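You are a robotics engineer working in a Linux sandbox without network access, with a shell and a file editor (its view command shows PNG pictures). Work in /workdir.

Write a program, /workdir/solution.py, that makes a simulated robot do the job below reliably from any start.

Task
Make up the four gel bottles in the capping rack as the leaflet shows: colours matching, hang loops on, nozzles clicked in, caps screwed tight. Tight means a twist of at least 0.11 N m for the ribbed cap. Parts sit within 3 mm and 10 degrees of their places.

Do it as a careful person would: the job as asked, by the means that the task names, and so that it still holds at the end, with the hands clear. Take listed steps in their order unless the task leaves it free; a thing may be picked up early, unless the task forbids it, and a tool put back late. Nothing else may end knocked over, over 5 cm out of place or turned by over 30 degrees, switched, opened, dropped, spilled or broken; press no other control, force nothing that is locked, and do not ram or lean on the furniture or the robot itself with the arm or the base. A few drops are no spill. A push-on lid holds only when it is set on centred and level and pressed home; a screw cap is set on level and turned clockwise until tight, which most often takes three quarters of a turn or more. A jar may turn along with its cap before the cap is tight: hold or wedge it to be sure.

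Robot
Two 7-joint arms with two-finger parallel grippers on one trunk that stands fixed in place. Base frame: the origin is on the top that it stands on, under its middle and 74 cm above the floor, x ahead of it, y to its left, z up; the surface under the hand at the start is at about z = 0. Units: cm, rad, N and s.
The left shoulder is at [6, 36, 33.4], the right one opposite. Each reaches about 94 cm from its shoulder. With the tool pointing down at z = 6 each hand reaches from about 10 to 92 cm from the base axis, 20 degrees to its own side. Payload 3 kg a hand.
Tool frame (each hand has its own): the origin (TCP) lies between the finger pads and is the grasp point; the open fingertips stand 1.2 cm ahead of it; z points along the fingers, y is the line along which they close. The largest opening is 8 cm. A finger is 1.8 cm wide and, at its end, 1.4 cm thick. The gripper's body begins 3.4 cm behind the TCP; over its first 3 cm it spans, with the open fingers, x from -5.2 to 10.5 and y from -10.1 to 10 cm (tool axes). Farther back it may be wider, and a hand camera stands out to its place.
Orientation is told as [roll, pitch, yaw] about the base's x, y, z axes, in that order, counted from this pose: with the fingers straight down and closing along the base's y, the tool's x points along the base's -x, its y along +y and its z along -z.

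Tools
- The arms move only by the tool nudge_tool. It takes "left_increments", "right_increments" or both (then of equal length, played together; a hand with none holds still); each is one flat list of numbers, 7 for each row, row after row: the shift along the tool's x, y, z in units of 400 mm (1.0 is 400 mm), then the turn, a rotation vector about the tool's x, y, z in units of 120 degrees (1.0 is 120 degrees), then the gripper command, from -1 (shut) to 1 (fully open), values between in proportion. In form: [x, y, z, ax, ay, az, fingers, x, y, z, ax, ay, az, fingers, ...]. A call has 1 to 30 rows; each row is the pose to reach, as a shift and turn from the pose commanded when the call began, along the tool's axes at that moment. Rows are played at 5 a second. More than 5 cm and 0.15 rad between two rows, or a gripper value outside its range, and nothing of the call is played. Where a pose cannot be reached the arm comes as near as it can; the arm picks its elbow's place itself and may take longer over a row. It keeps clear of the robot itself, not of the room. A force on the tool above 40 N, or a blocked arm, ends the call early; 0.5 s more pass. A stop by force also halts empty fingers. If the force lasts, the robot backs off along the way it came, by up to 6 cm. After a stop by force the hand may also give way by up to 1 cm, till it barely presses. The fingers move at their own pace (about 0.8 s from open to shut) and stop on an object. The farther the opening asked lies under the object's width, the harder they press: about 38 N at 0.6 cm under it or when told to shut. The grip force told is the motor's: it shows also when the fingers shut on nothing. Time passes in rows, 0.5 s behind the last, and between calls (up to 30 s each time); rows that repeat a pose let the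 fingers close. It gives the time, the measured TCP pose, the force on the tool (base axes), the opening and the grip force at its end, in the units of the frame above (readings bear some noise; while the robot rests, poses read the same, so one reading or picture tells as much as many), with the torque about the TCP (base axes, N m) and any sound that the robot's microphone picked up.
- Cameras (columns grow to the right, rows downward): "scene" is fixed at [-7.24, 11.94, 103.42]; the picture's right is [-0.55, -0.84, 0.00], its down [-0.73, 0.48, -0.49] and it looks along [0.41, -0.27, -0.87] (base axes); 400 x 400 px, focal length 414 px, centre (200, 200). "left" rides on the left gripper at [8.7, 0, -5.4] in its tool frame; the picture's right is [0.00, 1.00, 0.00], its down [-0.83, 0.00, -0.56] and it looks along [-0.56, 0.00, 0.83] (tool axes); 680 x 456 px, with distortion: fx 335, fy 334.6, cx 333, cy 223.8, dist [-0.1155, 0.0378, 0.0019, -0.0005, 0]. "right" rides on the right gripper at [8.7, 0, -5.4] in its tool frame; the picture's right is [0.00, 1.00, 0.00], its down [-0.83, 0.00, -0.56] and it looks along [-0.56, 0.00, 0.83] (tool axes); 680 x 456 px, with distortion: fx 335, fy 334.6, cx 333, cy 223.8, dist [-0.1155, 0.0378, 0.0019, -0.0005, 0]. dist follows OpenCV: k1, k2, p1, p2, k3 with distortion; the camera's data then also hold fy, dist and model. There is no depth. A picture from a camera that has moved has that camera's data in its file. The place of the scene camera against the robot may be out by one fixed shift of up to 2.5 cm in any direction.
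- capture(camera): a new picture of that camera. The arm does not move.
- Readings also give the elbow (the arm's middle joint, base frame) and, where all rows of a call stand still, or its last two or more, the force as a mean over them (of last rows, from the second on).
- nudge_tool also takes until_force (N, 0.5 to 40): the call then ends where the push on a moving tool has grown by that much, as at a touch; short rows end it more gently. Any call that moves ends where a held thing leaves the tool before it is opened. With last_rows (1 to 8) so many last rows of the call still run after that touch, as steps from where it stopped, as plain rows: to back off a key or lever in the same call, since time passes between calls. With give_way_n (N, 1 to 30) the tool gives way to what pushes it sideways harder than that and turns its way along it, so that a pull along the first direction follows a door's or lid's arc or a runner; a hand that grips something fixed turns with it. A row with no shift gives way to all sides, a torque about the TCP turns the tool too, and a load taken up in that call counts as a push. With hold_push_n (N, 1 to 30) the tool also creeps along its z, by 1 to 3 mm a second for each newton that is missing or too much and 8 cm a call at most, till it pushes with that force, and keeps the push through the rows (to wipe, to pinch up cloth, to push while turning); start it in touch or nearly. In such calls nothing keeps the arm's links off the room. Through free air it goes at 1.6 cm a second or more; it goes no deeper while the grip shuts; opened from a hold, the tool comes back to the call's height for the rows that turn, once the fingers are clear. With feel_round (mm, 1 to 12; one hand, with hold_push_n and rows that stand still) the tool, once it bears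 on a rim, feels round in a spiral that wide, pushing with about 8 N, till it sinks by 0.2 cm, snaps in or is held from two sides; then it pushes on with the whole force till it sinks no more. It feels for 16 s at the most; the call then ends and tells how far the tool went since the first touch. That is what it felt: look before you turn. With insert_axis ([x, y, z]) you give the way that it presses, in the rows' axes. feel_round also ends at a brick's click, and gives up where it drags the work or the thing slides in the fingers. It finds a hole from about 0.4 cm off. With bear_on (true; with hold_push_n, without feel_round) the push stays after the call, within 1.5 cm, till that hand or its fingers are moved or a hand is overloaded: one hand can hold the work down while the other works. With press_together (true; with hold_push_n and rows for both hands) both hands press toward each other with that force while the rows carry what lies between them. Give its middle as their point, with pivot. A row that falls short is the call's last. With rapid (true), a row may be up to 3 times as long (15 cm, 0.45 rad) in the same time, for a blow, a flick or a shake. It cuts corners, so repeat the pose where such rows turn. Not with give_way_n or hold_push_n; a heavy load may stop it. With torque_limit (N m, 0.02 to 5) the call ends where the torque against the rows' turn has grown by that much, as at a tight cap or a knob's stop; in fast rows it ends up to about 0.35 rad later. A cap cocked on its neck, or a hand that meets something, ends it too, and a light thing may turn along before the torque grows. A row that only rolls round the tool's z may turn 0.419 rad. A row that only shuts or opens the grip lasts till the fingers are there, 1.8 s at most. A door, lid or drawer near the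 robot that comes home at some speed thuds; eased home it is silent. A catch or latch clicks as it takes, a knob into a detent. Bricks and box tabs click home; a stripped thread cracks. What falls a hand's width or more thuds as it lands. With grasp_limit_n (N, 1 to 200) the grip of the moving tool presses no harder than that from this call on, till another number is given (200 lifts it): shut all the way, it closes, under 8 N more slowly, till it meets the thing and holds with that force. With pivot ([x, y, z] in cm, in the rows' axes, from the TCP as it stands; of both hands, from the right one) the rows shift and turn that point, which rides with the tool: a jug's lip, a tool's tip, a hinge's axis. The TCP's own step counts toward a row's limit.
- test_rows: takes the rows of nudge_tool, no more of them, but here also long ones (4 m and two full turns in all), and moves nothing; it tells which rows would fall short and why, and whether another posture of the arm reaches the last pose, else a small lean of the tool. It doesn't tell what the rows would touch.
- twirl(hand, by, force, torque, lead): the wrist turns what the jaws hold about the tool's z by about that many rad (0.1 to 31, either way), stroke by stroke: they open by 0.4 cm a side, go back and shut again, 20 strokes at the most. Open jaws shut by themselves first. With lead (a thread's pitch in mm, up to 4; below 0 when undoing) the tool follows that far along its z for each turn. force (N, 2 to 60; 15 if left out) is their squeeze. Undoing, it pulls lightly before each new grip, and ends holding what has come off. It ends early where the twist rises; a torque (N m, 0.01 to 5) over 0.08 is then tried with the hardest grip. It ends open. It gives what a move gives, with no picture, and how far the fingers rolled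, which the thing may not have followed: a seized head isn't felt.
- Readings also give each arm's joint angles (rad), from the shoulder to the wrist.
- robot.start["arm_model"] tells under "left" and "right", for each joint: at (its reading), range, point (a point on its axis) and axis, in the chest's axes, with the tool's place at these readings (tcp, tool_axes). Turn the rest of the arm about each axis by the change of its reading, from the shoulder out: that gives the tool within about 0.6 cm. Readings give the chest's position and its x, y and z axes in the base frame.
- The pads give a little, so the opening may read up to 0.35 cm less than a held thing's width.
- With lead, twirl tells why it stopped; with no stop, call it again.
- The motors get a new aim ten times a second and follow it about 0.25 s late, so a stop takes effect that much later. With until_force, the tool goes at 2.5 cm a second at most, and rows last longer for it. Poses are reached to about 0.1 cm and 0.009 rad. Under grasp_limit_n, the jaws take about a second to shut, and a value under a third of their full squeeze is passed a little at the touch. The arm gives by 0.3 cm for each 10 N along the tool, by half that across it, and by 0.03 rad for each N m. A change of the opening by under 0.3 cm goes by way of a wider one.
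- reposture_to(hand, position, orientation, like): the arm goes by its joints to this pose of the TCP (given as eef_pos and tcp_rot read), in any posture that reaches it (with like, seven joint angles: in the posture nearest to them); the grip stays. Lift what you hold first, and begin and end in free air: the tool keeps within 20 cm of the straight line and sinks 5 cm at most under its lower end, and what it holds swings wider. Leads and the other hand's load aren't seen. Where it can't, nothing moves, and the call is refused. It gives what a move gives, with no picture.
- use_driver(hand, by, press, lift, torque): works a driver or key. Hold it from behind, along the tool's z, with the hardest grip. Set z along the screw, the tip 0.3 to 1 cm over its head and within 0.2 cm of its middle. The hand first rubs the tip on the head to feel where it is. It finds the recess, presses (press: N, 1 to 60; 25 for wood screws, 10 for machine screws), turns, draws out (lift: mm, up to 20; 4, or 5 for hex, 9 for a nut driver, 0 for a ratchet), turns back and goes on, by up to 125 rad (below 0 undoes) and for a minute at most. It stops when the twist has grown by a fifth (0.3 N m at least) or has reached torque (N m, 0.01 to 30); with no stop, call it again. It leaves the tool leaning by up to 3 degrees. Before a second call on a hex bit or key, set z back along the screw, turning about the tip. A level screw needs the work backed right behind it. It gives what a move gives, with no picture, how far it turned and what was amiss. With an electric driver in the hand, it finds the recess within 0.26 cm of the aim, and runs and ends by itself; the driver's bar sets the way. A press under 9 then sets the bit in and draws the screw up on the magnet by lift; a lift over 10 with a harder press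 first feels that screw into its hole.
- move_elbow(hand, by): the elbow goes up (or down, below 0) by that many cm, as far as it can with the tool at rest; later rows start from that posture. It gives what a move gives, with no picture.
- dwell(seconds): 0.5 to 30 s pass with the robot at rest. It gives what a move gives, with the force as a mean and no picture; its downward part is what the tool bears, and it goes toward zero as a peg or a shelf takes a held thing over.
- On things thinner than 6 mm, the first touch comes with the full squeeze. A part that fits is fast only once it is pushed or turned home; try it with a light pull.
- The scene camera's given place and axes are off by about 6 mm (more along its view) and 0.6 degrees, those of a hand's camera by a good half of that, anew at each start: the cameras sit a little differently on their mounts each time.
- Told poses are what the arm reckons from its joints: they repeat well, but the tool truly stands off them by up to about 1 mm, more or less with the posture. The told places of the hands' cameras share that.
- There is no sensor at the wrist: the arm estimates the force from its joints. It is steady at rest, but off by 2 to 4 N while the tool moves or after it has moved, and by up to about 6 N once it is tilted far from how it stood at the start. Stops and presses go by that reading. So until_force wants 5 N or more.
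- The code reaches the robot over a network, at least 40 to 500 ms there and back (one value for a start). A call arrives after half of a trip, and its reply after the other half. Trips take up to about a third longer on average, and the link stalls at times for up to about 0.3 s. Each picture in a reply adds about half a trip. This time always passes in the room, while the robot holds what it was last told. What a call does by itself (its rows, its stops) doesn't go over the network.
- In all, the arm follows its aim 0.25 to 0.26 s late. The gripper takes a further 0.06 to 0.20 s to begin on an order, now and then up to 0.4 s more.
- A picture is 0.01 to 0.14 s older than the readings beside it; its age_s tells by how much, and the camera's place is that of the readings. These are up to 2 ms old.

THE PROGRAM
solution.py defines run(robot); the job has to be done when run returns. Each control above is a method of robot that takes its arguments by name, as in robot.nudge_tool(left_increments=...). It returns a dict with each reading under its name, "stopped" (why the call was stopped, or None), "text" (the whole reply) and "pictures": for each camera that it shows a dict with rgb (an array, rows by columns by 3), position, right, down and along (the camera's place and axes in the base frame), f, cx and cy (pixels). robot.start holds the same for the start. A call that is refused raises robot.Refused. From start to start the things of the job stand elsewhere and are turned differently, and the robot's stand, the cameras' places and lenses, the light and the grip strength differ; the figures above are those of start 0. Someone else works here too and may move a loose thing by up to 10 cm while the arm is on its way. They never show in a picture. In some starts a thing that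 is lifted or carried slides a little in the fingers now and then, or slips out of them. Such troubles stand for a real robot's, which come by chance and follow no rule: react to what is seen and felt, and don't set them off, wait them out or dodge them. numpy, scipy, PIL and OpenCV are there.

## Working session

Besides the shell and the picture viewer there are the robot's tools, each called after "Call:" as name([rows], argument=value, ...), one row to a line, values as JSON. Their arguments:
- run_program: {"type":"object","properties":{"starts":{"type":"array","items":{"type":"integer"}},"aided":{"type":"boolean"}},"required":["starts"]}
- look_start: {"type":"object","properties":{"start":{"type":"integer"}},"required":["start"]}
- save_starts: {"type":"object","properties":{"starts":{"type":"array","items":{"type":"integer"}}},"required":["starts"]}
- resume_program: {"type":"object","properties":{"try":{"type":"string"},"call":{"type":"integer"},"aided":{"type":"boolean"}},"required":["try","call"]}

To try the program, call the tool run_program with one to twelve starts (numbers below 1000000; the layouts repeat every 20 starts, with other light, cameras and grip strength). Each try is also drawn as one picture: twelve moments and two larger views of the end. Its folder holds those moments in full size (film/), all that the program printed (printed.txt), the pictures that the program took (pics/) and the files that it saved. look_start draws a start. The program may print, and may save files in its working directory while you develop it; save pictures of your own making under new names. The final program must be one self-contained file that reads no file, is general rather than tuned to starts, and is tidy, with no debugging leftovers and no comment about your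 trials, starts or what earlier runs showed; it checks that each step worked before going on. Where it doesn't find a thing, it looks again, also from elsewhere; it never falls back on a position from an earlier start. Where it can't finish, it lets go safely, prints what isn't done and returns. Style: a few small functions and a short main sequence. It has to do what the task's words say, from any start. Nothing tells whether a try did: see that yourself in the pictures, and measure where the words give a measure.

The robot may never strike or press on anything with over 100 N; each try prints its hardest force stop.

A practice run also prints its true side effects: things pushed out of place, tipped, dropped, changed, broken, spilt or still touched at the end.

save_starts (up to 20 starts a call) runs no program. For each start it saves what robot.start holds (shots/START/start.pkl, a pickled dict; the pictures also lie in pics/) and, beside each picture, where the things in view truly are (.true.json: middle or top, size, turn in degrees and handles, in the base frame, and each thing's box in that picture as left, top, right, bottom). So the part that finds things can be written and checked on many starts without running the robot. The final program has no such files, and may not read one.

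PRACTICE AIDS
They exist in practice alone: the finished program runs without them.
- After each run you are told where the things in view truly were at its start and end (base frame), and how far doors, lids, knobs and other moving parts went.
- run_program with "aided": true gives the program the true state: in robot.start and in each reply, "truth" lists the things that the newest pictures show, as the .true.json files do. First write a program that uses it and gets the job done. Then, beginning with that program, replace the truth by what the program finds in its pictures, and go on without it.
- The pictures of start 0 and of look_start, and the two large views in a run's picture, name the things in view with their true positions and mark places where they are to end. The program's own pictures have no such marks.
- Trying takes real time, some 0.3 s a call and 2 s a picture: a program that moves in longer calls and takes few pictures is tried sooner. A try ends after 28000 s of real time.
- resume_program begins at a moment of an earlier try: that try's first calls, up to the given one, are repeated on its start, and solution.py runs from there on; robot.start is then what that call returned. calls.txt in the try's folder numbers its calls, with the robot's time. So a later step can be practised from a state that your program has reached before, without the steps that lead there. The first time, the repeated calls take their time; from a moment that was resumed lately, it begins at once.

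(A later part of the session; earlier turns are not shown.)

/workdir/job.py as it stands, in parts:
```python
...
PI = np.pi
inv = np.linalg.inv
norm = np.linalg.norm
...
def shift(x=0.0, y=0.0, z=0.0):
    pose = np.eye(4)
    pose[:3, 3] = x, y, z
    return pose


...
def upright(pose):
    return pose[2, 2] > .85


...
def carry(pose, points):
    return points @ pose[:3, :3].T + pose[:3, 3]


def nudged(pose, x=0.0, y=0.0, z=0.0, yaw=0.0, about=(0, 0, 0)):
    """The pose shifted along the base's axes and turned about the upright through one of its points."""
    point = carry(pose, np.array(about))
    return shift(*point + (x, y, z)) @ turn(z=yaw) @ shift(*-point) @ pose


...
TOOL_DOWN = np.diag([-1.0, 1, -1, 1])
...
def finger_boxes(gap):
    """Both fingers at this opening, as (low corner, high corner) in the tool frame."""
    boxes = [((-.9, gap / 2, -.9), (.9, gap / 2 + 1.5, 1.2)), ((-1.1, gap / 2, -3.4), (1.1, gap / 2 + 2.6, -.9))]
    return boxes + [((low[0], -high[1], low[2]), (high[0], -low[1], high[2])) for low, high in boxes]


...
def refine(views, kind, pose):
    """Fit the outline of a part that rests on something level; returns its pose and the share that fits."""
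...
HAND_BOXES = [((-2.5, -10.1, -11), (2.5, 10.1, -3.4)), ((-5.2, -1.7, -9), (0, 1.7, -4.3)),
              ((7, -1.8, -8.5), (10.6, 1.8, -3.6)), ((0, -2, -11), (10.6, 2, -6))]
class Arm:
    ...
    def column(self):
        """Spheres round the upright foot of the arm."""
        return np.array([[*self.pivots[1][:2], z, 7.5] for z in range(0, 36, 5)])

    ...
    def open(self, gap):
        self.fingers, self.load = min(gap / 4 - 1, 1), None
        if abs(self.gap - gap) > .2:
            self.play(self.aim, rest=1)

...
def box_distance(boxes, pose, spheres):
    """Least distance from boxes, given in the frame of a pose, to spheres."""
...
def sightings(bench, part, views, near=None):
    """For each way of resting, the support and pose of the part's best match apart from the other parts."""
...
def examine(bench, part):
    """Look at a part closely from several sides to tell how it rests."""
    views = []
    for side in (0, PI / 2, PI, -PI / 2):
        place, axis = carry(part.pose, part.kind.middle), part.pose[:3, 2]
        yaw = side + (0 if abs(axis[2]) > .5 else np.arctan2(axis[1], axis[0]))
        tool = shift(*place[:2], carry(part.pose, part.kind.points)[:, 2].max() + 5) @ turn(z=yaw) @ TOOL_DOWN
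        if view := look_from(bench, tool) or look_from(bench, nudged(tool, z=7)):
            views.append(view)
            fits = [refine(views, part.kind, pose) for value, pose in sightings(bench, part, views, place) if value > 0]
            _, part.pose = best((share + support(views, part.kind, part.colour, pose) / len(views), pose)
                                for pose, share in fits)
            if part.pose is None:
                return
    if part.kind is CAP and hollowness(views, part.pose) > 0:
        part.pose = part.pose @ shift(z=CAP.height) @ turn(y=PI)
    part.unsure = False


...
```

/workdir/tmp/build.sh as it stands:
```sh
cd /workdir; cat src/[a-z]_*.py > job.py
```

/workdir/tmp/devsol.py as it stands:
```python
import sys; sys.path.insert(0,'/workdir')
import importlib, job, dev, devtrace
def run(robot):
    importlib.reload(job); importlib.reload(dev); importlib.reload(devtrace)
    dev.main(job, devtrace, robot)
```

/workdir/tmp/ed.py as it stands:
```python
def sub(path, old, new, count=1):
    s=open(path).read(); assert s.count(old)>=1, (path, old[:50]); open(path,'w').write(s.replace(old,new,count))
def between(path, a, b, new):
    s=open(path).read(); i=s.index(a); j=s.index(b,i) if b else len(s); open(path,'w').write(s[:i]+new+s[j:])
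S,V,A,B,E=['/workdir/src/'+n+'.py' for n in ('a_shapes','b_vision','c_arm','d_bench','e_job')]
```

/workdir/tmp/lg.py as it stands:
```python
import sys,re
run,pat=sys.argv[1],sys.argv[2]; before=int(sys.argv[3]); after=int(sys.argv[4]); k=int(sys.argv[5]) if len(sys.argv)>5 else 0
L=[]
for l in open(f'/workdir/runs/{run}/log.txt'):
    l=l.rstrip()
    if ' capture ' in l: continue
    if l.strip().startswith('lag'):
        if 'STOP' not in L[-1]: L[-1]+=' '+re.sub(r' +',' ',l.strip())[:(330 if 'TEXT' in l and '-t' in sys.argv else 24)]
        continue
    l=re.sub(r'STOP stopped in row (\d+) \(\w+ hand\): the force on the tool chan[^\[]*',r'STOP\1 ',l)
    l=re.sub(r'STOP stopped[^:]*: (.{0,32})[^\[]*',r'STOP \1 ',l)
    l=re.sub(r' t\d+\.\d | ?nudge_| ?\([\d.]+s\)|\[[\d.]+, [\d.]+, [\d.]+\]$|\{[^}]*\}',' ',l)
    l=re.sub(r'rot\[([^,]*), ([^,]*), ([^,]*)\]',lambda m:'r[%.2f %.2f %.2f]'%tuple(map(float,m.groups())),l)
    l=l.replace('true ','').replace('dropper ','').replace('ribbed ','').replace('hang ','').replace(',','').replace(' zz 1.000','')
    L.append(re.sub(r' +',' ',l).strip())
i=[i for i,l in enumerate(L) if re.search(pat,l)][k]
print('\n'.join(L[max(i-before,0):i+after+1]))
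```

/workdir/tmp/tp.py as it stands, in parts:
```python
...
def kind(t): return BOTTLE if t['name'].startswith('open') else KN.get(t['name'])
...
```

Call:
run_program(starts=[2,4,8,9,11,13,18,19], aided=true)

```text
start 2: the program ran to its end; ended at 746 s after 366 calls; force stops 0; side effects: none; picture: runs/027_start2/film.png
truly, at the start (base frame, cm): open mint bottle middle [39.1, 33.4, 4.0], turned 151.0 degrees; hang loop middle [25.7, -29.1, 1.6], turned 0.0 degrees; open lemon bottle middle [39.7, 24.6, 4.0], turned -72.0 degrees; hang loop middle [32.2, -29.1, 1.6], turned 0.0 degrees; open rose bottle middle [16.2, -6.6, 4.0], turned -164.0 degrees; hang loop middle [31.2, -22.1, 1.6], turned 0.0 degrees; open lavender bottle middle [22.1, 33.2, 4.0], turned -16.0 degrees; hang loop middle [24.7, -22.1, 1.6], turned 0.0 degrees; ribbed cap middle [17.9, -20.3, 2.1], turned 160.0 degrees; ribbed cap middle [44.3, -3.4, 2.1], turned 134.0 degrees; ribbed cap middle [44.2, -7.9, 2.1], turned -12.0 degrees; dropper nozzle middle [41.3, 6.4, 1.6], turned 173.0 degrees; ribbed cap middle [16.6, 6.1, 2.1], turned -123.0 degrees; bottling leaflet middle [59.6, -1.9, 13.3], turned -91.0 degrees; black work mat middle [30.9, -1.6, 1.0], turned -90.0 degrees; capping rack middle [25.4, -1.6, 1.9], turned -90.0 degrees
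truly, at the end (base frame, cm): open mint bottle middle [25.4, 8.3, 4.8], turned 85.0 degrees; hang loop middle [26.2, 8.3, 6.8], turned 2.0 degrees; open lemon bottle middle [25.4, 1.7, 4.8], turned -96.0 degrees; hang loop middle [26.1, 1.7, 6.8], turned 1.0 degrees; open rose bottle middle [25.4, -4.9, 4.8], turned -94.0 degrees; hang loop middle [26.1, -4.8, 6.8], turned 1.0 degrees; open lavender bottle middle [25.4, -11.5, 4.8], turned 86.0 degrees; hang loop middle [26.1, -11.5, 6.8], turned 3.0 degrees; ribbed cap middle [25.4, 8.3, 8.4], turned 148.0 degrees; ribbed cap middle [25.4, 1.7, 8.4], turned 162.0 degrees; ribbed cap middle [25.4, -4.9, 8.4], turned 154.0 degrees; ribbed cap middle [25.4, -11.5, 8.4], turned 60.0 degrees
Not done: nothing

start 4: the program ran to its end; ended at 743 s after 378 calls; force stops 0; side effects: none; picture: runs/027_start4/film.png
truly, at the start (base frame, cm): open mint bottle middle [20.1, -9.8, 4.0], turned -84.0 degrees; hang loop middle [30.7, -34.1, 1.6], turned 0.0 degrees; open lemon bottle middle [22.0, -2.3, 4.0], turned -63.0 degrees; hang loop middle [37.2, -34.1, 1.6], turned 0.0 degrees; open rose bottle middle [45.3, -9.7, 4.0], turned 61.0 degrees; hang loop middle [36.2, -27.1, 1.6], turned 0.0 degrees; open lavender bottle middle [36.4, 11.7, 4.0], turned -64.0 degrees; hang loop middle [29.7, -27.1, 1.6], turned 0.0 degrees; dropper nozzle middle [50.6, -23.9, 1.6], turned -53.0 degrees; ribbed cap middle [47.2, -17.1, 2.1], turned 96.0 degrees; ribbed cap middle [28.0, -38.7, 2.1], turned -105.0 degrees; dropper nozzle middle [40.7, -1.2, 1.6], turned 70.0 degrees; ribbed cap middle [41.9, 3.0, 2.1], turned -138.0 degrees; dropper nozzle middle [48.7, 17.3, 1.6], turned 94.0 degrees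; ribbed cap middle [24.5, -34.2, 2.1], turned 124.0 degrees; bottling leaflet middle [64.6, -6.0, 13.3], turned -90.0 degrees
truly, at the end (base frame, cm): open mint bottle middle [30.4, 3.3, 4.8], turned 86.0 degrees; hang loop middle [31.1, 3.4, 6.8], turned 5.0 degrees; open lemon bottle middle [30.4, -3.3, 4.8], turned -94.0 degrees; hang loop middle [31.1, -3.3, 6.8], turned 3.0 degrees; open rose bottle middle [30.4, -9.9, 4.8], turned -94.0 degrees; hang loop middle [31.1, -9.9, 6.8], turned -4.0 degrees; open lavender bottle middle [30.4, -16.5, 4.8], turned -93.0 degrees; hang loop middle [31.1, -16.4, 6.8], turned 6.0 degrees; ribbed cap middle [30.4, 3.3, 8.4], turned -99.0 degrees; ribbed cap middle [30.4, -3.3, 8.4], turned 45.0 degrees; ribbed cap middle [30.4, -9.9, 8.4], turned -35.0 degrees; ribbed cap middle [30.4, -16.5, 8.4], turned 126.0 degrees
Trouble with the purple cap: the fingers met something on the way to the purple cap
Not done: nothing

start 8: the program ran to its end; ended at 898 s after 381 calls; force stops 0; side effects: none; picture: runs/027_start8/film.png
truly, at the start (base frame, cm): open mint bottle middle [47.8, -5.5, 4.0], turned -71.0 degrees; hang loop middle [30.7, -34.1, 1.6], turned 0.0 degrees; open lemon bottle middle [50.3, 4.2, 4.0], turned 143.0 degrees; hang loop middle [37.2, -34.1, 1.6], turned 0.0 degrees; open rose bottle middle [23.9, 15.0, 4.0], turned -27.0 degrees; hang loop middle [36.2, -27.1, 1.6], turned 0.0 degrees; open lavender bottle middle [19.0, -0.4, 4.0], turned 45.0 degrees; hang loop middle [29.7, -27.1, 1.6], turned 0.0 degrees; dropper nozzle middle [34.2, 27.0, 1.6], turned -26.0 degrees; ribbed cap middle [38.3, -7.1, 2.1], turned -23.0 degrees; dropper nozzle middle [25.6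, 22.6, 1.6], turned -120.0 degrees; ribbed cap middle [24.8, -29.1, 2.1], turned -147.0 degrees; dropper nozzle middle [31.8, 22.9, 1.6], turned -5.0 degrees; ribbed cap middle [30.7, -43.4, 2.1], turned -162.0 degrees; dropper nozzle middle [23.0, -11.2, 1.6], turned 33.0 degrees; ribbed cap middle [49.3, -27.3, 2.1], turned -108.0 degrees
truly, at the end (base frame, cm): open mint bottle middle [30.4, 3.3, 4.8], turned -94.0 degrees; hang loop middle [31.1, 3.3, 6.8], turned 1.0 degrees; open lemon bottle middle [30.4, -3.3, 4.8], turned 85.0 degrees; hang loop middle [31.1, -3.3, 6.8], turned -1.0 degrees; open rose bottle middle [30.4, -9.9, 4.8], turned -95.0 degrees; hang loop middle [31.1, -10.0, 6.8], turned -4.0 degrees; open lavender bottle middle [30.4, -16.5, 4.8], turned 86.0 degrees; hang loop middle [31.1, -16.5, 6.8], turned 0.0 degrees; ribbed cap middle [30.4, 3.3, 8.4], turned -39.0 degrees; ribbed cap middle [30.4, -3.3, 8.4], turned 17.0 degrees; dropper nozzle middle [30.4, -9.9, 8.6], turned 157.0 degrees; ribbed cap middle [30.4, -9.9, 8.4], turned 180.0 degrees; ribbed cap middle [30.4, -16.5, 8.4], turned 58.0 degrees
Trouble with the green bottle: stopped (right hand): the held thing left the tool; the commanded pose is now the measured one
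Not done: nothing

start 9: the program ran to its end; ended at 796 s after 404 calls; force stops 0; side effects: none; picture: runs/027_start9/film.png
truly, at the start (base frame, cm): open mint bottle middle [20.6, 21.4, 4.0], turned 104.0 degrees; hang loop middle [30.7, -34.1, 1.6], turned 0.0 degrees; open lemon bottle middle [27.1, 17.2, 4.0], turned -83.0 degrees; hang loop middle [37.2, -34.1, 1.6], turned 0.0 degrees; open rose bottle middle [21.6, -0.3, 4.0], turned -10.0 degrees; hang loop middle [36.2, -27.1, 1.6], turned 0.0 degrees; open lavender bottle middle [44.8, 23.9, 4.0], turned -142.0 degrees; hang loop middle [29.7, -27.1, 1.6], turned 0.0 degrees; dropper nozzle middle [31.7, 18.4, 1.6], turned 18.0 degrees; ribbed cap middle [45.0, -38.9, 2.1], turned 73.0 degrees; dropper nozzle middle [50.5, 14.0, 1.6], turned -164.0 degrees; ribbed cap middle [24.2, -35.9, 2.1], turned 137.0 degrees; dropper nozzle middle [19.3, 14.0, 1.6], turned 135.0 degrees; ribbed cap middle [49.3, -21.2, 2.1], turned 41.0 degrees; dropper nozzle middle [47.2, 7.7, 1.6], turned 141.0 degrees; ribbed cap middle [37.7, -39.0, 2.1], turned 116.0 degrees
truly, at the end (base frame, cm): open mint bottle middle [30.4, 3.3, 4.8], turned 85.0 degrees; hang loop middle [31.1, 3.3, 6.8], turned 0.0 degrees; open lemon bottle middle [30.4, -3.3, 4.8], turned -93.0 degrees; hang loop middle [31.1, -3.2, 6.8], turned 3.0 degrees; open rose bottle middle [30.4, -9.9, 4.8], turned 84.0 degrees; hang loop middle [31.2, -9.9, 6.8], turned 1.0 degrees; open lavender bottle middle [30.4, -16.5, 4.8], turned 87.0 degrees; hang loop middle [31.1, -16.5, 6.8], turned -2.0 degrees; ribbed cap middle [30.4, 3.3, 8.4], turned -121.0 degrees; ribbed cap middle [30.4, -3.3, 8.4], turned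 140.0 degrees; ribbed cap middle [30.4, -9.9, 8.4], turned 27.0 degrees; ribbed cap middle [30.4, -16.5, 8.4], turned 179.0 degrees
Trouble with the yellow cap: the fingers met something on the way to the yellow cap
Not done: nothing

start 11: the program ran to its end; ended at 1086 s after 448 calls; force stops 0; side effects: none; picture: runs/027_start11/film.png
truly, at the start (base frame, cm): open mint bottle middle [15.0, 24.4, 4.0], turned -23.0 degrees; hang loop middle [25.7, -29.1, 1.6], turned 0.0 degrees; open lemon bottle middle [35.3, 21.1, 4.0], turned -172.0 degrees; hang loop middle [32.2, -29.1, 1.6], turned 0.0 degrees; open rose bottle middle [17.4, 12.4, 4.0], turned -4.0 degrees; hang loop middle [31.2, -22.1, 1.6], turned 0.0 degrees; open lavender bottle middle [41.7, 26.0, 4.0], turned -10.0 degrees; hang loop middle [24.7, -22.1, 1.6], turned 0.0 degrees; ribbed cap middle [46.3, -8.5, 2.1], turned 103.0 degrees; dropper nozzle middle [22.3, 29.6, 1.6], turned 56.0 degrees; ribbed cap middle [34.6, -34.1, 2.1], turned -27.0 degrees; ribbed cap middle [19.3, -28.9, 2.1], turned 170.0 degrees; dropper nozzle middle [15.4, -3.9, 1.6], turned -155.0 degrees; ribbed cap middle [42.0, -24.5, 2.1], turned -51.0 degrees; bottling leaflet middle [58.9, -1.6, 13.3], turned -90.0 degrees
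truly, at the end (base frame, cm): open mint bottle middle [25.4, 8.3, 4.8], turned 86.0 degrees; hang loop middle [26.2, 8.3, 6.8], turned 0.0 degrees; open lemon bottle middle [25.4, 1.7, 4.8], turned -94.0 degrees; hang loop middle [26.2, 1.7, 6.8], turned 1.0 degrees; open rose bottle middle [25.4, -4.9, 4.8], turned 86.0 degrees; hang loop middle [26.1, -4.9, 6.8], turned 1.0 degrees; open lavender bottle middle [25.4, -11.5, 4.8], turned -93.0 degrees; hang loop middle [26.1, -11.5, 6.8], turned 2.0 degrees; ribbed cap middle [25.4, 8.3, 8.4], turned -90.0 degrees; ribbed cap middle [25.4, 1.7, 8.4], turned 142.0 degrees; ribbed cap middle [25.4, -4.9, 8.4], turned -6.0 degrees; ribbed cap middle [25.4, -11.5, 8.4], turned 19.0 degrees
Trouble with the purple cap: stopped (left hand): the held thing left the tool; the commanded pose is now the measured one
Not done: nothing

start 13: the program ran to its end; ended at 883 s after 421 calls; force stops 0; side effects: none; picture: runs/027_start13/film.png
truly, at the start (base frame, cm): open mint bottle middle [20.0, 10.0, 4.0], turned 93.0 degrees; hang loop middle [30.7, -34.1, 1.6], turned 0.0 degrees; open lemon bottle middle [27.9, 28.6, 4.0], turned -32.0 degrees; hang loop middle [37.2, -34.1, 1.6], turned 0.0 degrees; open rose bottle middle [20.1, -5.6, 4.0], turned 28.0 degrees; hang loop middle [36.2, -27.1, 1.6], turned 0.0 degrees; open lavender bottle middle [41.3, 3.0, 4.0], turned -20.0 degrees; hang loop middle [29.7, -27.1, 1.6], turned 0.0 degrees; dropper nozzle middle [46.3, -38.0, 1.6], turned 62.0 degrees; ribbed cap middle [37.5, -23.1, 2.1], turned 18.0 degrees; dropper nozzle middle [45.1, 11.3, 1.6], turned 46.0 degrees; ribbed cap middle [22.5, -13.0, 2.1], turned -92.0 degrees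; dropper nozzle middle [41.3, 12.8, 1.6], turned 52.0 degrees; ribbed cap middle [40.0, -13.9, 2.1], turned 41.0 degrees; dropper nozzle middle [40.7, 30.2, 1.6], turned 39.0 degrees; ribbed cap middle [23.9, -27.5, 2.1], turned 91.0 degrees
truly, at the end (base frame, cm): open mint bottle middle [30.4, 3.3, 4.8], turned 86.0 degrees; hang loop middle [31.1, 3.3, 6.8], turned 0.0 degrees; open lemon bottle middle [30.4, -3.3, 4.8], turned 87.0 degrees; hang loop middle [31.1, -3.3, 6.8], turned 1.0 degrees; open rose bottle middle [30.4, -9.9, 4.8], turned -94.0 degrees; hang loop middle [31.1, -9.9, 6.8], turned 1.0 degrees; open lavender bottle middle [30.4, -16.5, 4.8], turned -96.0 degrees; hang loop middle [31.1, -16.4, 6.8], turned 3.0 degrees; ribbed cap middle [30.4, 3.3, 8.4], turned 94.0 degrees; ribbed cap middle [30.4, -3.3, 8.4], turned 76.0 degrees; ribbed cap middle [30.4, -9.9, 8.4], turned 60.0 degrees; ribbed cap middle [30.4, -16.5, 8.4], turned 168.0 degrees
Trouble with the purple cap: the left arm fell short of [ 23.9 -27.5   5.8]
Trouble with the purple cap: the left arm fell short of [ 23.8 -27.5   5.8]
Not done: nothing

start 18: the program ran to its end; ended at 1013 s after 426 calls; force stops 0; side effects: none; picture: runs/027_start18/film.png
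truly, at the start (base frame, cm): open mint bottle middle [43.5, 20.1, 4.0], turned -103.0 degrees; hang loop middle [25.7, -24.1, 1.6], turned 0.0 degrees; open lemon bottle middle [36.1, 30.9, 4.0], turned -109.0 degrees; hang loop middle [32.2, -24.1, 1.6], turned 0.0 degrees; open rose bottle middle [43.7, 4.1, 4.0], turned 117.0 degrees; hang loop middle [31.2, -17.1, 1.6], turned 0.0 degrees; open lavender bottle middle [29.8, 36.5, 4.0], turned -94.0 degrees; hang loop middle [24.7, -17.1, 1.6], turned 0.0 degrees; dropper nozzle middle [24.5, -13.2, 1.6], turned 154.0 degrees; ribbed cap middle [36.6, 7.9, 2.1], turned 75.0 degrees; dropper nozzle middle [25.7, 24.1, 1.6], turned 127.0 degrees; ribbed cap middle [18.0, -0.6, 2.1], turned 153.0 degrees; dropper nozzle middle [43.9, 11.3, 1.6], turned 61.0 degrees; ribbed cap middle [43.8, -21.3, 2.1], turned 17.0 degrees; dropper nozzle middle [35.5, 24.1, 1.6], turned 38.0 degrees; ribbed cap middle [44.4, -2.3, 2.1], turned -13.0 degrees
truly, at the end (base frame, cm): open mint bottle middle [25.4, 13.3, 4.8], turned -94.0 degrees; hang loop middle [26.1, 13.3, 6.8], turned 3.0 degrees; open lemon bottle middle [25.4, 6.7, 4.8], turned -96.0 degrees; hang loop middle [26.1, 6.6, 6.8], turned -6.0 degrees; open rose bottle middle [25.4, 0.1, 4.8], turned 86.0 degrees; hang loop middle [26.2, 0.1, 6.8], turned -1.0 degrees; open lavender bottle middle [25.4, -6.5, 4.8], turned -93.0 degrees; hang loop middle [26.1, -6.5, 6.8], turned 3.0 degrees; ribbed cap middle [25.4, 13.3, 8.4], turned 107.0 degrees; ribbed cap middle [25.4, 6.7, 8.4], turned -61.0 degrees; ribbed cap middle [25.4, 0.1, 8.4], turned -176.0 degrees; ribbed cap middle [25.4, -6.5, 8.4], turned 155.0 degrees
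Trouble with the green bottle: stopped in row 5 (right hand): the held thing left the tool; the commanded pose is now the measured one
Not done: nothing

start 19: the program ran to its end; ended at 682 s after 355 calls; force stops 0; side effects: none; picture: runs/027_start19/film.png
truly, at the start (base frame, cm): open mint bottle middle [15.4, 4.5, 4.0], turned 75.0 degrees; hang loop middle [25.7, -19.1, 1.6], turned 0.0 degrees; open lemon bottle middle [41.1, 39.4, 4.0], turned 166.0 degrees; hang loop middle [32.2, -19.1, 1.6], turned 0.0 degrees; open rose bottle middle [26.1, 45.8, 4.0], turned 125.0 degrees; hang loop middle [31.2, -12.1, 1.6], turned 0.0 degrees; open lavender bottle middle [22.9, 33.7, 4.0], turned -20.0 degrees; hang loop middle [24.7, -12.1, 1.6], turned 0.0 degrees; dropper nozzle middle [45.8, 13.4, 1.6], turned 146.0 degrees; ribbed cap middle [36.5, -24.3, 2.1], turned -164.0 degrees; dropper nozzle middle [22.5, 41.3, 1.6], turned 153.0 degrees; ribbed cap middle [40.3, 14.4, 2.1], turned 85.0 degrees; dropper nozzle middle [33.4, 18.1, 1.6], turned -112.0 degrees; ribbed cap middle [21.7, -26.2, 2.1], turned -127.0 degrees; dropper nozzle middle [25.4, 27.4, 1.6], turned 57.0 degrees; ribbed cap middle [42.0, 8.9, 2.1], turned 12.0 degrees
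truly, at the end (base frame, cm): open mint bottle middle [25.4, 18.3, 4.8], turned 86.0 degrees; hang loop middle [26.1, 18.2, 6.8], turned -1.0 degrees; open lemon bottle middle [25.4, 11.7, 4.8], turned 86.0 degrees; hang loop middle [26.2, 11.6, 6.8], turned 0.0 degrees; open rose bottle middle [25.4, 5.1, 4.8], turned 87.0 degrees; hang loop middle [26.2, 5.1, 6.8], turned 0.0 degrees; open lavender bottle middle [25.4, -1.5, 4.8], turned 87.0 degrees; hang loop middle [26.1, -1.4, 6.8], turned 2.0 degrees; ribbed cap middle [25.4, 18.3, 8.4], turned 3.0 degrees; ribbed cap middle [25.4, 11.7, 8.4], turned -169.0 degrees; ribbed cap middle [25.4, 5.1, 8.4], turned 129.0 degrees; ribbed cap middle [25.4, -1.5, 8.4], turned -180.0 degrees
Not done: nothing
```

```bash
cd /workdir; python3 tmp/lg.py 027_start4 "Trouble" 14 6 | cut -c1-220; echo; python3 tmp/lg.py 027_start9 "Trouble" 14 6 | cut -c1-220
```

```text
#312 l [30.41 3.34 9.96] r[0.00 0.00 3.14] F[-0.7 0.3 -1.0] gap 3.43 lag [ 0.01 -0.02 -0.05]
#313 l [30.41 3.35 9.97] r[0.00 0.00 3.14] F[-1.0 0.6 -1.2] gap 2.34 lag [ 0.01 -0.01 -0.04]
#314 twirl l [30.4 3.32 9.47] r[-0.00 0.01 -2.69] F[0.1 0.3 -1.6] gap 3.74 STOP the twist at the wrist rose to the torque asked for
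twirl : TWIRL fingers rolled: 12.636
fit_held : cap d [-0.02 -0.01 -1.04] rot [-0. 0. -0.] share 0.47 pose [30.42 3.36 5.91] yaw -179.9 | [30.4 3.3 8.4] yaw -99.0 tilt 0
#316 l [30.39 3.32 9.47] r[-0.00 0.01 -2.69] F[0.1 0.3 -1.5] gap 3.46 lag [-0.01 0. 0. ]
#317 l [30.4 3.34 14.03] r[0.00 0.01 -2.69] F[-0.8 0.4 -0.4] gap 3.46 lag [0. 0.02 0.03]
choose : === purple cap left cost 5.2 lean 17 homing True tilt -0.30
#318 repost l [31.24 -34.14 12.48] r[-0.00 0.30 -0.00] F[0.5 0.9 -0.7] gap 3.46
refine : cap [ 24.49 -34.21 0.6 ] yaw -0.0 share 0.86 | [24.5 -34.2 2.1] yaw 124.0 tilt 0
#320 l [24.54 -34.18 12.06] r[-0.00 0.30 -0.00] F[0.2 1.4 -0.6] gap 3.46 lag [0.05 0.03 0.06]
#321 l [24.58 -34.22 5.82] r[-0.00 0.30 -0.01] F[0.3 0.8 0.3] gap 3.46 lag [ 0.09 -0.01 0.02]
sight : purple cap True
#323 l [24.52 -34.2 5.49] r[-0.00 0.30 -0.01] F[-0.5 1.4 0.4] gap 3.46 lag [0.03 0.01 2.32]
Trouble with the purple cap: the fingers met something on the way to the purple cap
#324 l [24.5 -34.13 16.27] r[-0.00 0.30 -0.01] F[-0.3 0.8 -0.5] gap 3.46 lag [0.01 0.08 2.27]
#325 l [24.49 -34.29 14.05] r[0.00 0.30 0.01] F[-0.2 1.7 0.2] gap 3.46 lag [-0. -0.08 0.05]
examine : purple cap [ 24.49 -34.21 0.6 ] yaw -0.0 axis [0. 0. 1.] | [24.5 -34.2 2.1] yaw 124.0 tilt 0
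choose : === yellow cap left cost 5.4 lean 9 homing True tilt -0.15
#326 repost l [34.54 -36.84 12.48] r[0.00 0.15 0.27] F[-0.6 0.8 -1.2] gap 3.46
refine : cap [ 28. -38.71 0.6 ] yaw -0.0 share 0.86 | [28.0 -38.7 2.1] yaw -105.0 tilt 0

twirl : TWIRL fingers rolled: 12.846
fit_held : cap d [-0. -0. 0.12] rot [ 0. -0. 0.] share 0.54 pose [30.39 -9.88 7.07] yaw -0.0 | [30.4 -9.9 8.4] yaw 26.0 tilt 0
#323 r [30.27 -9.88 13.99] r[-0.00 -0.01 0.39] F[1.1 0.4 0.8] gap 3.5 lag [-0.11 0. -0.01]
choose : === yellow cap left cost 6.6 lean 17 homing True tilt -0.30
#324 repost r [31.99 -35.06 53.04] r[0.00 -0.00 1.57] F[0.0 -0.1 -0.2] gap 3.5
#325 l [31.99 35.0 52.97] r[0.00 0.00 -1.57] F[-0.5 0.1 0.5] gap 3.46 lag [-0.01 0. -0.03]
#326 repost l [44.0 31.01 31.95] r[-0.00 0.00 0.00] F[-0.8 0.3 2.7] gap 3.46
#327 repost l [31.01 -35.7 12.46] r[0.00 0.30 0.00] F[-1.3 1.9 2.3] gap 3.46
refine : cap [ 24.3 -36.03 0.6 ] yaw -0.0 share 0.76 | [24.2 -35.9 2.1] yaw 137.0 tilt 0
#329 l [24.39 -36.04 12.01] r[-0.00 0.30 0.00] F[-1.1 1.4 -0.1] gap 3.46 lag [ 0.09 -0.01 0.01]
#330 l [24.25 -36.04 6.01] r[0.00 0.30 0.00] F[-2.7 1.2 2.5] gap 3.46 lag [-0.05 -0.01 0.21]
#331 l [24.36 -36.01 5.92] r[0.00 0.30 0.00] F[-3.0 1.1 1.3] gap 3.46 lag [0.06 0.02 0.12]
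sight : yellow cap True
#333 l [24.35 -36.01 5.94] r[-0.00 0.30 0.00] F[-3.1 1.1 1.0] gap 3.46 lag [0.05 0.02 2.77]
Trouble with the yellow cap: the fingers met something on the way to the yellow cap
#334 l [24.34 -36.02 16.78] r[0.00 0.30 0.00] F[-1.0 0.3 0.2] gap 3.46 lag [0.04 0.01 2.78]
#335 l [24.26 -36.03 13.96] r[0.00 0.30 0.00] F[-1.0 0.8 2.6] gap 3.46 lag [-0.04 0. -0.04]
examine : yellow cap [ 24.3 -36.03 0.6 ] yaw -0.0 axis [0. 0. 1.] | [24.2 -35.9 2.1] yaw 137.0 tilt 0
choose : === purple cap left cost 5.6 lean 9 homing True tilt -0.15
#336 repost l [36.12 -32.51 12.51] r[0.00 0.15 1.83] F[-1.6 -0.9 -0.2] gap 3.46
refine : cap [ 37.68 -39.14 0.6 ] yaw 0.0 share 0.82 | [37.7 -39.0 2.1] yaw 116.0 tilt 0
```

```bash
cd /workdir; python3 tmp/lg.py 027_start13 "Trouble" 12 3 | cut -c1-220; grep -h TWIRL runs/027_start{2,4}/log.txt | cut -c1-200
```

```text
#381 l [30.36 -9.81 9.97] r[-0.00 0.00 3.14] F[-0.4 -0.1 0.2] gap 3.47 lag [ 0.01 -0.02 -0.02]
#382 l [30.36 -9.81 9.98] r[-0.00 0.00 -3.14] F[0.6 -0.5 0.5] gap 2.27 lag [ 0.01 -0.02 -0.01]
#383 twirl l [30.34 -9.81 9.57] r[0.01 0.01 -2.75] F[-1.0 -0.3 -0.3] gap 3.58 STOP the twist at the wrist rose to the torque asked for
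twirl : TWIRL fingers rolled: 13.003
fit_held : cap d [ 0.02 -0. -1.24] rot [-0. -0. -0.] share 0.37 pose [30.37 -9.78 5.71] yaw 29.8 | [30.4 -9.9 8.4] yaw 60.0 tilt 0
#385 l [30.32 -9.81 13.94] r[0.01 0.01 -2.75] F[-1.1 0.0 -0.3] gap 3.49 lag [-0.02 0. -0.06]
choose : === purple cap left cost 1.8 lean 9 homing True tilt -0.15
#386 repost l [21.45 -23.58 12.5] r[0.00 0.15 2.09] F[-1.7 0.7 -0.9] gap 3.49
refine : cap [ 23.87 -27.54 0.6 ] yaw 0.0 share 0.74 | [23.9 -27.5 2.1] yaw 91.0 tilt 0
#388 l [23.83 -27.5 11.99] r[0.00 0.15 2.09] F[-0.4 -1.3 -1.0] gap 3.49 lag [-0.04 0.04 -0.01]
#389 l [23.84 -27.57 11.89] r[0.00 0.15 2.09] F[-1.5 0.0 -1.2] gap 3.49 lag [-0.03 -0.03 6.09]
#390 l [23.84 -27.57 11.9] r[0.00 0.15 2.09] F[-0.7 -0.3 -1.2] gap 3.49 lag [-0.03 -0.03 6.1 ]
Trouble with the purple cap: the left arm fell short of [ 23.9 -27.5 5.8]
#391 l [23.83 -27.48 13.94] r[0.00 0.15 2.09] F[-2.2 0.2 -0.8] gap 3.49 lag [-0.01 0.09 -0.06]
examine : purple cap [ 23.87 -27.54 0.6 ] yaw 0.0 axis [0. 0. 1.] | [23.9 -27.5 2.1] yaw 91.0 tilt 0
choose : === purple cap left cost 3.2 lean -9 homing True tilt 0.15
twirl (0.0s): TWIRL fingers rolled: 12.671
twirl (0.0s): TWIRL fingers rolled: 12.427
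twirl (0.0s): TWIRL fingers rolled: 12.898
twirl (0.0s): TWIRL fingers rolled: 12.723
twirl (0.0s): TWIRL fingers rolled: 12.723
twirl (0.0s): TWIRL fingers rolled: 12.636
twirl (0.0s): TWIRL fingers rolled: 12.881
twirl (0.0s): TWIRL fingers rolled: 12.881
```

```bash
cd /workdir; grep -h -A1 TWIRL runs/027_*/log.txt | grep fit_held | awk '{print}' | sed -E 's/.*cap d \[([^]]*)\].*share ([0-9.]+).*/\1 \2/' | awk '{printf "%s/%s  ", $3,$4}'; echo; grep -h TWIRL runs/027_*/log.txt | awk '{printf "%.1f ", $NF}'; echo; sed -n 385,392p runs/027_start13/calls.txt | cut -c1-250
cat > solution.py <<'EOF'
import numpy as np
def run(robot):
    s=robot.start
    print({k:s[k] for k in s if 'joint' in k or 'elbow' in k or 'eef' in k})
    rows=[[0,0,k*1.5/40,0,0,0,-.1] for k in range(1,5)]
    r=robot.test_rows(left_increments=np.ravel(rows).tolist()); print(r['text'][:900])
    r=robot.nudge_tool(left_increments=np.ravel(rows).tolist()); print(r['text'][:1200])
    robot.capture(camera='scene')
EOF
```

```text
12.7 12.6 12.7 12.7 12.8 12.8 13.0 13.0 13.2 12.9 13.4 12.8 13.2 12.5 12.9 13.0 12.7 12.4 12.9 12.7 12.7 12.6 12.9 12.9 12.8 13.0 13.0 12.6 12.9 12.8 12.9 12.9 
385 772.5 s nudge_tool
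386 775.5 s reposture_to
387 775.7 s capture
388 777.0 s nudge_tool
389 777.9 s nudge_tool
390 778.8 s nudge_tool
391 779.7 s nudge_tool
392 785.2 s reposture_to
```

Call:
resume_program(try="027_start13", call=388, aided=true)

```text
start 13: the program ran to its end; ended at 779 s after 3 calls; force stops 0; side effects: none; picture: runs/028_start13/film.png
truly, at the start (base frame, cm): open mint bottle middle [20.0, 10.0, 4.0], turned 93.0 degrees; hang loop middle [30.7, -34.1, 1.6], turned 0.0 degrees; open lemon bottle middle [27.9, 28.6, 4.0], turned -32.0 degrees; hang loop middle [37.2, -34.1, 1.6], turned 0.0 degrees; open rose bottle middle [20.1, -5.6, 4.0], turned 28.0 degrees; hang loop middle [36.2, -27.1, 1.6], turned 0.0 degrees; open lavender bottle middle [41.3, 3.0, 4.0], turned -20.0 degrees; hang loop middle [29.7, -27.1, 1.6], turned 0.0 degrees; dropper nozzle middle [46.3, -38.0, 1.6], turned 62.0 degrees; ribbed cap middle [37.5, -23.1, 2.1], turned 18.0 degrees; dropper nozzle middle [45.1, 11.3, 1.6], turned 46.0 degrees; ribbed cap middle [22.5, -13.0, 2.1], turned -92.0 degrees; dropper nozzle middle [41.3, 12.8, 1.6], turned 52.0 degrees; ribbed cap middle [40.0, -13.9, 2.1], turned 41.0 degrees; dropper nozzle middle [40.7, 30.2, 1.6], turned 39.0 degrees; ribbed cap middle [23.9, -27.5, 2.1], turned 91.0 degrees
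truly, at the end (base frame, cm): open mint bottle middle [30.4, 3.3, 4.8], turned 86.0 degrees; hang loop middle [31.1, 3.3, 6.8], turned 0.0 degrees; open lemon bottle middle [30.4, -3.3, 4.8], turned 87.0 degrees; hang loop middle [31.1, -3.3, 6.8], turned 1.0 degrees; open rose bottle middle [30.4, -9.9, 4.8], turned -94.0 degrees; hang loop middle [31.1, -9.9, 6.8], turned 1.0 degrees; open lavender bottle middle [30.4, -16.5, 4.8], turned -93.0 degrees; ribbed cap middle [30.4, 3.3, 8.4], turned 94.0 degrees; dropper nozzle middle [30.4, -3.3, 8.6], turned -136.0 degrees; ribbed cap middle [30.4, -3.3, 8.4], turned 76.0 degrees; dropper nozzle middle [30.4, -9.9, 8.6], turned -133.0 degrees; ribbed cap middle [30.4, -9.9, 8.4], turned 60.0 degrees; ribbed cap middle [23.9, -27.5, 2.1], turned 91.0 degrees; capping rack middle [30.4, -6.6, 1.9], turned -90.0 degrees; black work mat middle [35.9, -6.6, 1.0], turned -90.0 degrees; bottling leaflet middle [63.9, -6.6, 13.3], turned -90.0 degrees
{'left_eef_pos': [23.85, -27.5, 11.99], 'left_joint angles': [1.236, 0.559, 0.066, 1.902, -0.129, 0.543, -2.796], 'left_elbow': [13.3, 13.39, 55.78], 'right_eef_pos': [32.0, -35.05, 52.98], 'right_joint angles': [0.056, -0.894, -0.01, 2.309, -0.009, 1.726, -1.524], 'right_elbow': [-13.41, -37.22, 59.61], "left joints allow a turn about the tool's z of": [1.396, -1.047]}
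left hand would fall short: row 1, 2, 3, 4 (row 1: the arm would meet the robot's body; short by 1.4 cm and 0.0 rad; no clear posture reaches the last pose from here; it does with the tool turned by [-0.244, 0.07, -0.035] rad about the base axes)
time: 778.6
left_eef_pos: [23.85, -27.55, 11.87]
left_tcp_rot: [0.004, 0.15, 2.093]
left_force: [-1.3, -0.3, -1.1]
left_moment: [0.13, 0.05, -0.26]
left_finger_gap: 3.58
left_gripper_force: 0.1
left_joint angles: [1.236, 0.562, 0.066, 1.902, -0.131, 0.536, -2.794]
left_elbow: [13.29, 13.31, 55.81]
left hand out of reach, approached as far as the arm can: row 1 (row 1: the arm would meet the robot's body; short by 1.4 cm and 0.0 rad)
right_eef_pos: [32.0, -35.05, 52.97]
right_tcp_rot: [0.002, 0.0, 1.573]
right_force: [0.4, 0.5, -0.3]
right_moment: [-0.11, 0.1, 0.03]
right_finger_gap: 2.66
right_gripper_force: 0.0
right_joint angles: [0.056, -0.894, -0.01, 2.309, -0.009, 1.726, -1.524]
right_elbow: [-13.41, -37.22, 59.61]
left joints allow a turn about the tool's z of: [1.396, -1.047]
chest position: [0.0, -0.01, 33.4]
chest axes: [[1.0, 0.0, 0.0], [0.0, 1.0, 0.0], [0.0, 0.0, 1.0]]
```

```bash
cd /workdir; cp tmp/devsol.py solution.py; cat > tmp/col.py <<'EOF'
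from ov import *
import glob,re
rows=[]
for f in sorted(glob.glob('/workdir/runs/02[2-7]*/log.txt')):
    L=open(f).read().split('\n')
    for i,l in enumerate(L):
        m=re.match(r'\s+#(\d+) t[\d.]+ (\w+) ([lr]) (\[.*?\]) rot(\[.*?\]) F.*gap ([\d.]+)',l)
        if not m: continue
        lag=0
        if i+1<len(L) and 'lag' in L[i+1]: lag=norm(np.array(L[i+1].split('[')[1].split(']')[0].split(),float))
        tool=shift(*eval(m[4])); tool[:3,:3]=Rotation.from_euler('xyz',eval(m[5])).as_matrix()@TOOL_DOWN[:3,:3]
        if tool[2,3]>30: continue
        for name,y in (('R',-36),('L',36)):
            sp=np.array([[6,y,z,0] for z in range(0,36,2)],float)
            d=box_distance(HAND_BOXES+finger_boxes(float(m[6])),tool,sp) if norm(tool[:2,3]-(6,y))<24 else 99
            c=carry(inv(tool),sp[:,:3]); 
            low, high = np.array(HAND_BOXES).transpose(1, 0, 2)[:, :, None]
            dd=norm(np.maximum(np.maximum(low-c,c-high),0),axis=2); d=dd.min()
            if d<11.5: rows.append((round(d,1),f.split('/')[-2],m[1],m[3],name,round(lag,1),'STOP' in l,dd.min(1).argmin(),tool[:3,3].round(0).tolist()))
rows.sort()
seen=set()
for r in rows:
    k=(r[1],r[3],r[4],r[5]>.3,round(r[0]*2))
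    if k in seen: continue
    seen.add(k); print(*r)
EOF
cd tmp; python3 col.py | head -50
```

```text
8.9 027_start2 249 r L 0 False 0 [21.0, 26.0, 12.0]
9.2 024_start11 87 r L 0.1 False 2 [15.0, 24.0, 12.0]
9.2 024_start9 427 l R 0.1 False 2 [24.0, -36.0, 14.0]
9.2 027_start9 330 l R 0.2 False 2 [24.0, -36.0, 6.0]
9.3 024_start11 90 r L 0.1 False 2 [15.0, 24.0, 6.0]
9.3 024_start9 423 l R 0.1 False 2 [24.0, -36.0, 12.0]
9.3 024_start9 426 l R 2.9 False 2 [24.0, -36.0, 6.0]
9.3 027_start11 88 r L 0.1 False 2 [15.0, 24.0, 12.0]
9.3 027_start9 329 l R 0.1 False 2 [24.0, -36.0, 12.0]
9.3 027_start9 333 l R 2.8 False 2 [24.0, -36.0, 6.0]
9.4 023_start4 442 l R 0 False 2 [24.0, -34.0, 12.0]
9.4 027_start4 323 l R 2.3 False 2 [25.0, -34.0, 5.0]
9.5 024_start13 367 l R 0 False 0 [24.0, -28.0, 12.0]
9.5 027_start11 343 l R 0.0 False 2 [19.0, -29.0, 12.0]
9.5 027_start4 320 l R 0.1 False 2 [25.0, -34.0, 12.0]
9.6 024_start13 365 l R 6.1 False 0 [24.0, -28.0, 12.0]
9.6 027_start13 386 l R 0 False 0 [21.0, -24.0, 12.0]
9.6 027_start13 389 l R 6.1 False 0 [24.0, -28.0, 12.0]
9.7 024_start19 429 l R 0.0 False 0 [22.0, -26.0, 12.0]
9.7 027_start19 334 l R 0.0 False 0 [22.0, -26.0, 12.0]
9.8 024_start19 432 l R 0.0 False 0 [22.0, -26.0, 3.0]
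9.8 027_start19 337 l R 0.0 False 0 [22.0, -26.0, 3.0]
10.0 027_start13 400 l R 0.1 False 0 [24.0, -28.0, 12.0]
10.1 024_start13 374 l R 0.0 False 0 [24.0, -28.0, 12.0]
10.1 024_start19 338 r L 0.1 False 2 [23.0, 41.0, 12.0]
10.1 024_start2 241 r L 0 False 0 [21.0, 25.0, 12.0]
10.1 027_start19 238 r L 0.0 False 2 [23.0, 41.0, 12.0]
10.3 027_start19 66 r L 0.1 False 2 [23.0, 34.0, 12.0]
10.4 027_start2 251 r L 0.0 False 0 [21.0, 25.0, 12.0]
10.5 024_start2 243 r L 0.1 False 0 [21.0, 25.0, 12.0]
10.7 025_start0 190 r L 0 False 0 [20.0, 22.0, 10.0]
10.8 024_start19 318 r L 0 False 0 [26.0, 29.0, 12.0]
10.8 025_start0 189 r L 0 False 0 [20.0, 22.0, 12.0]
10.9 027_start19 218 r L 0 False 0 [26.0, 29.0, 12.0]
11.0 023_start8 357 l R 0 False 2 [25.0, -29.0, 6.0]
11.0 024_start2 173 l R 0.0 False 2 [25.0, -29.0, 12.0]
11.0 027_start8 335 l R 0.1 False 2 [25.0, -29.0, 12.0]
11.1 023_start3 94 r L 0 False 2 [23.0, 24.0, 10.0]
11.1 024_start11 167 l R 0.0 False 2 [25.0, -29.0, 12.0]
11.1 027_start11 172 l R 0.0 False 2 [25.0, -29.0, 12.0]
11.1 027_start2 172 l R 0.1 False 2 [25.0, -29.0, 12.0]
11.3 024_start2 319 l R 0.1 False 0 [18.0, -20.0, 12.0]
11.3 027_start2 325 l R 0.1 False 0 [18.0, -20.0, 15.0]
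```

```bash
cd /workdir/tmp; cat tp.py; python3 - <<'EOF'
from ed import *
sub(A,"""return np.array([[*self.pivots[1][:2], z, 7.5] for z in range(0, 36, 5)])""","""return np.array([[*self.pivots[1][:2], z, 9 if z < 25 else 7.5] for z in range(0, 36, 4)])""")
sub(E,"""            fits = [refine(views, part.kind, pose) for value, pose in sightings(bench, part, views, place) if value > 0]
""","""            poses = [pose for value, pose in sightings(bench, part, views, place) if value > 0]
            poses += [nudged(pose, yaw=PI, about=part.kind.middle) for pose in poses if not upright(pose)]
            fits = [refine(views, part.kind, pose) for pose in poses]
""")
EOF
cd ..; sh tmp/build.sh; cd tmp; time python3 tp.py | cut -c1-200
```

```text
# offline planning test with true layouts
from tv import *
import job
KN={'hang loop':LOOP,'dropper nozzle':NOZZLE,'ribbed cap':CAP}
def kind(t): return BOTTLE if t['name'].startswith('open') else KN.get(t['name'])
class Fake:
    class Refused(Exception): pass
    def __init__(s,n): s.start=pickle.load(open(f'/workdir/shots/{n}/start.pkl','rb'))
def swing(self,tool,joints): self.tool=self.aim=tool; self.joints=joints; N[0]+=1; return True
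Arm.swing=swing; N=[0]
def mk(s):
    b=Bench(Fake(s)); T=truth(data(s)); rk=rackpos(T)
    b.engage(b.arms[0])
    for y in (-24,4): b.travel(b.arms[0],from_above(37,y))
    b.mat=shift(rk[0]+5.5,rk[1],.6); b.pockets=dict(zip(HUES,POCKETS_Y[::-1]))
    for a in b.arms:
        b.engage(a); rack=shift(*rk,3.2); a.look=lambda:None; job.fit_mount=lambda v,r:(r,0,1); calibrate(b,a,rack)
    for y in (8, 28): b.travel(a, from_above(*b.mat[:2, 3] + (3, y)))
    for k in STEPS:
        ts=[t for t in T if kind(t) is k]
        if k is BOTTLE: ts.sort(key=lambda t:['mint','lemon','rose','lavender'].index(t['name'].split()[1]))
        if k is LOOP: ts=[dict(centre=[rk[0]+x+.75,rk[1]+y],yaw=0) for x,y in ((-.5,-27.5),(6,-27.5),(5,-20.5),(-1.5,-20.5))]
        for p,t in zip([p for p in b.parts if p.kind is k],ts): p.pose=shift(t['centre'][0]-.75*(k is LOOP),t['centre'][1],1.4 if k is LOOP else .6)@turn(z=np.radians(t['yaw']))
    return b
def sim(b):
      out=''
      for p in b.parts:
        if p.kind is not BOTTLE and abs(p.pose-b.active.rack)[0,3]<12 and b.gets_hemmed_in(p):
            pl=b.plan(p,False); out+=f'hemmed {p} {p.pose[:2,3]} {pl is not None} '
            if pl: p.pose=pl.goal
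      for k in STEPS:
        for i in range(9):
            left=[p for p in b.parts if p.kind is k and not p.done]
            if not left: break
            pl=b.choose(left); p=pl.part; a=b.engage(pl.arm); a.gap=pl.width+1.1; t=p.pose@pl.grasp
            v=vantage(b,pl); b.travel(a,v)
            if p.kind is LOOP and p.pose[2,3]>1: b.pegs.append(p.pose)
            p.pose=None; a.load=carry(inv(pl.grasp),p.kind.points); a.gap=pl.width
            t=at_height(t,HOVER_Z+pl.grasp[2,3]); a.swing(t,a.solve(t))
            b.travel(a,at_height(pl.goal,HOVER_Z)@pl.grasp); p.pose=pl.goal; p.done=pl.homing; a.load=None
            out+=a.side[0].upper()+('' if pl.homing else f'<{p}>')+("'" if norm((v-t)[:2,3])<.01 else '')+(f'({pl.cost:.1f},{np.degrees(lean_of(pl.grasp)):.0f}d)' if pl.cost>4 else '')
        out+=' '
      for a in b.arms: b.park(a)
      return out
if __name__=='__main__':
  for s in map(int,sys.argv[1:] or range(20)):
    t0=time.time(); N[0]=0; out=''
    try:
      b=mk(s); out=f'[{N[0]}] '; out+=sim(b)
    except Trouble as e: out+=f' TROUBLE {e}'
    print(s,round(time.time()-t0,1),N[0],out)
0 8.2 70 [16] RRRL' LLLL LLR'L LLL(5.6,-26d)L(6.8,-17d) 
1 6.8 69 [15] RRRR LLLL RRRL LLLL(8.1,-26d) 
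2 8.6 70 [14] LLRL(10.0,43d) LLLL(4.0,17d) LLRR' RRL'L 
3 6.9 71 [15] LRRR LLLL LLRR LL'LL 
4 9.9 69 [16] LLLL(4.3,9d) LLLL(4.9,0d) RRRR RLL(6.6,17d)L(7.1,-26d) 
5 12.3 72 [16] LRR'R LLLL RR'RR RLLL'(5.4,26d) 
6 6.4 69 [15] R'RRR(9.1,17d) LLLL LRRR RRLL 
7 8.5 68 [14] RR'RL(4.6,17d) LLLL LRRR RRRL 
8 8.2 72 [16] LRRR LLLL LRRR LLL(4.0,-17d)R(6.4,-26d) 
9 19.2 71 [16] R'RRL LLLL(6.2,0d) LLRR' RRL(6.7,9d)L(7.4,-26d) 
10 5.7 72 [15] LRLR(10.3,-26d) LLLL LLLR' RRRR 
11 5.1 35 [15]  TROUBLE no part of this step can be reached
12 14.7 78 [15] RRL'(5.4,17d)R'(7.7,-17d) LLLL(4.0,17d) LLRR(5.4,26d) RRLR'(7.7,17d) 
13 8.9 75 [16] LLR'R LLLL<green cap>L RRRL LLLL' 
14 5.9 71 [15] RRRR'(7.4,9d) LLLL LLLR RRRL 
15 11.1 70 [15] RRLL(4.3,9d) LLLL LRRL(8.2,34d) RRR'R'(4.8,-9d) 
16 7.2 73 [16] LRR'L LLLL LLLR RLRR(9.0,43d) 
17 7.2 70 [15] RRRR' LLLL LLLR(7.0,26d) RRRR 
18 10.5 75 [15] hemmed yellow cap [18.  -0.6] True RRRR(6.9,9d) LLLL(5.6,0d) R'RRL LLLR 
19 17.1 75 [15] LR'(7.1,-17d)L(10.0,43d)L(9.7,34d) LLLL(5.4,26d) RRRL(10.0,43d) RRRL' 
real	3m8.926s
user	3m5.993s
sys	0m2.519s
```

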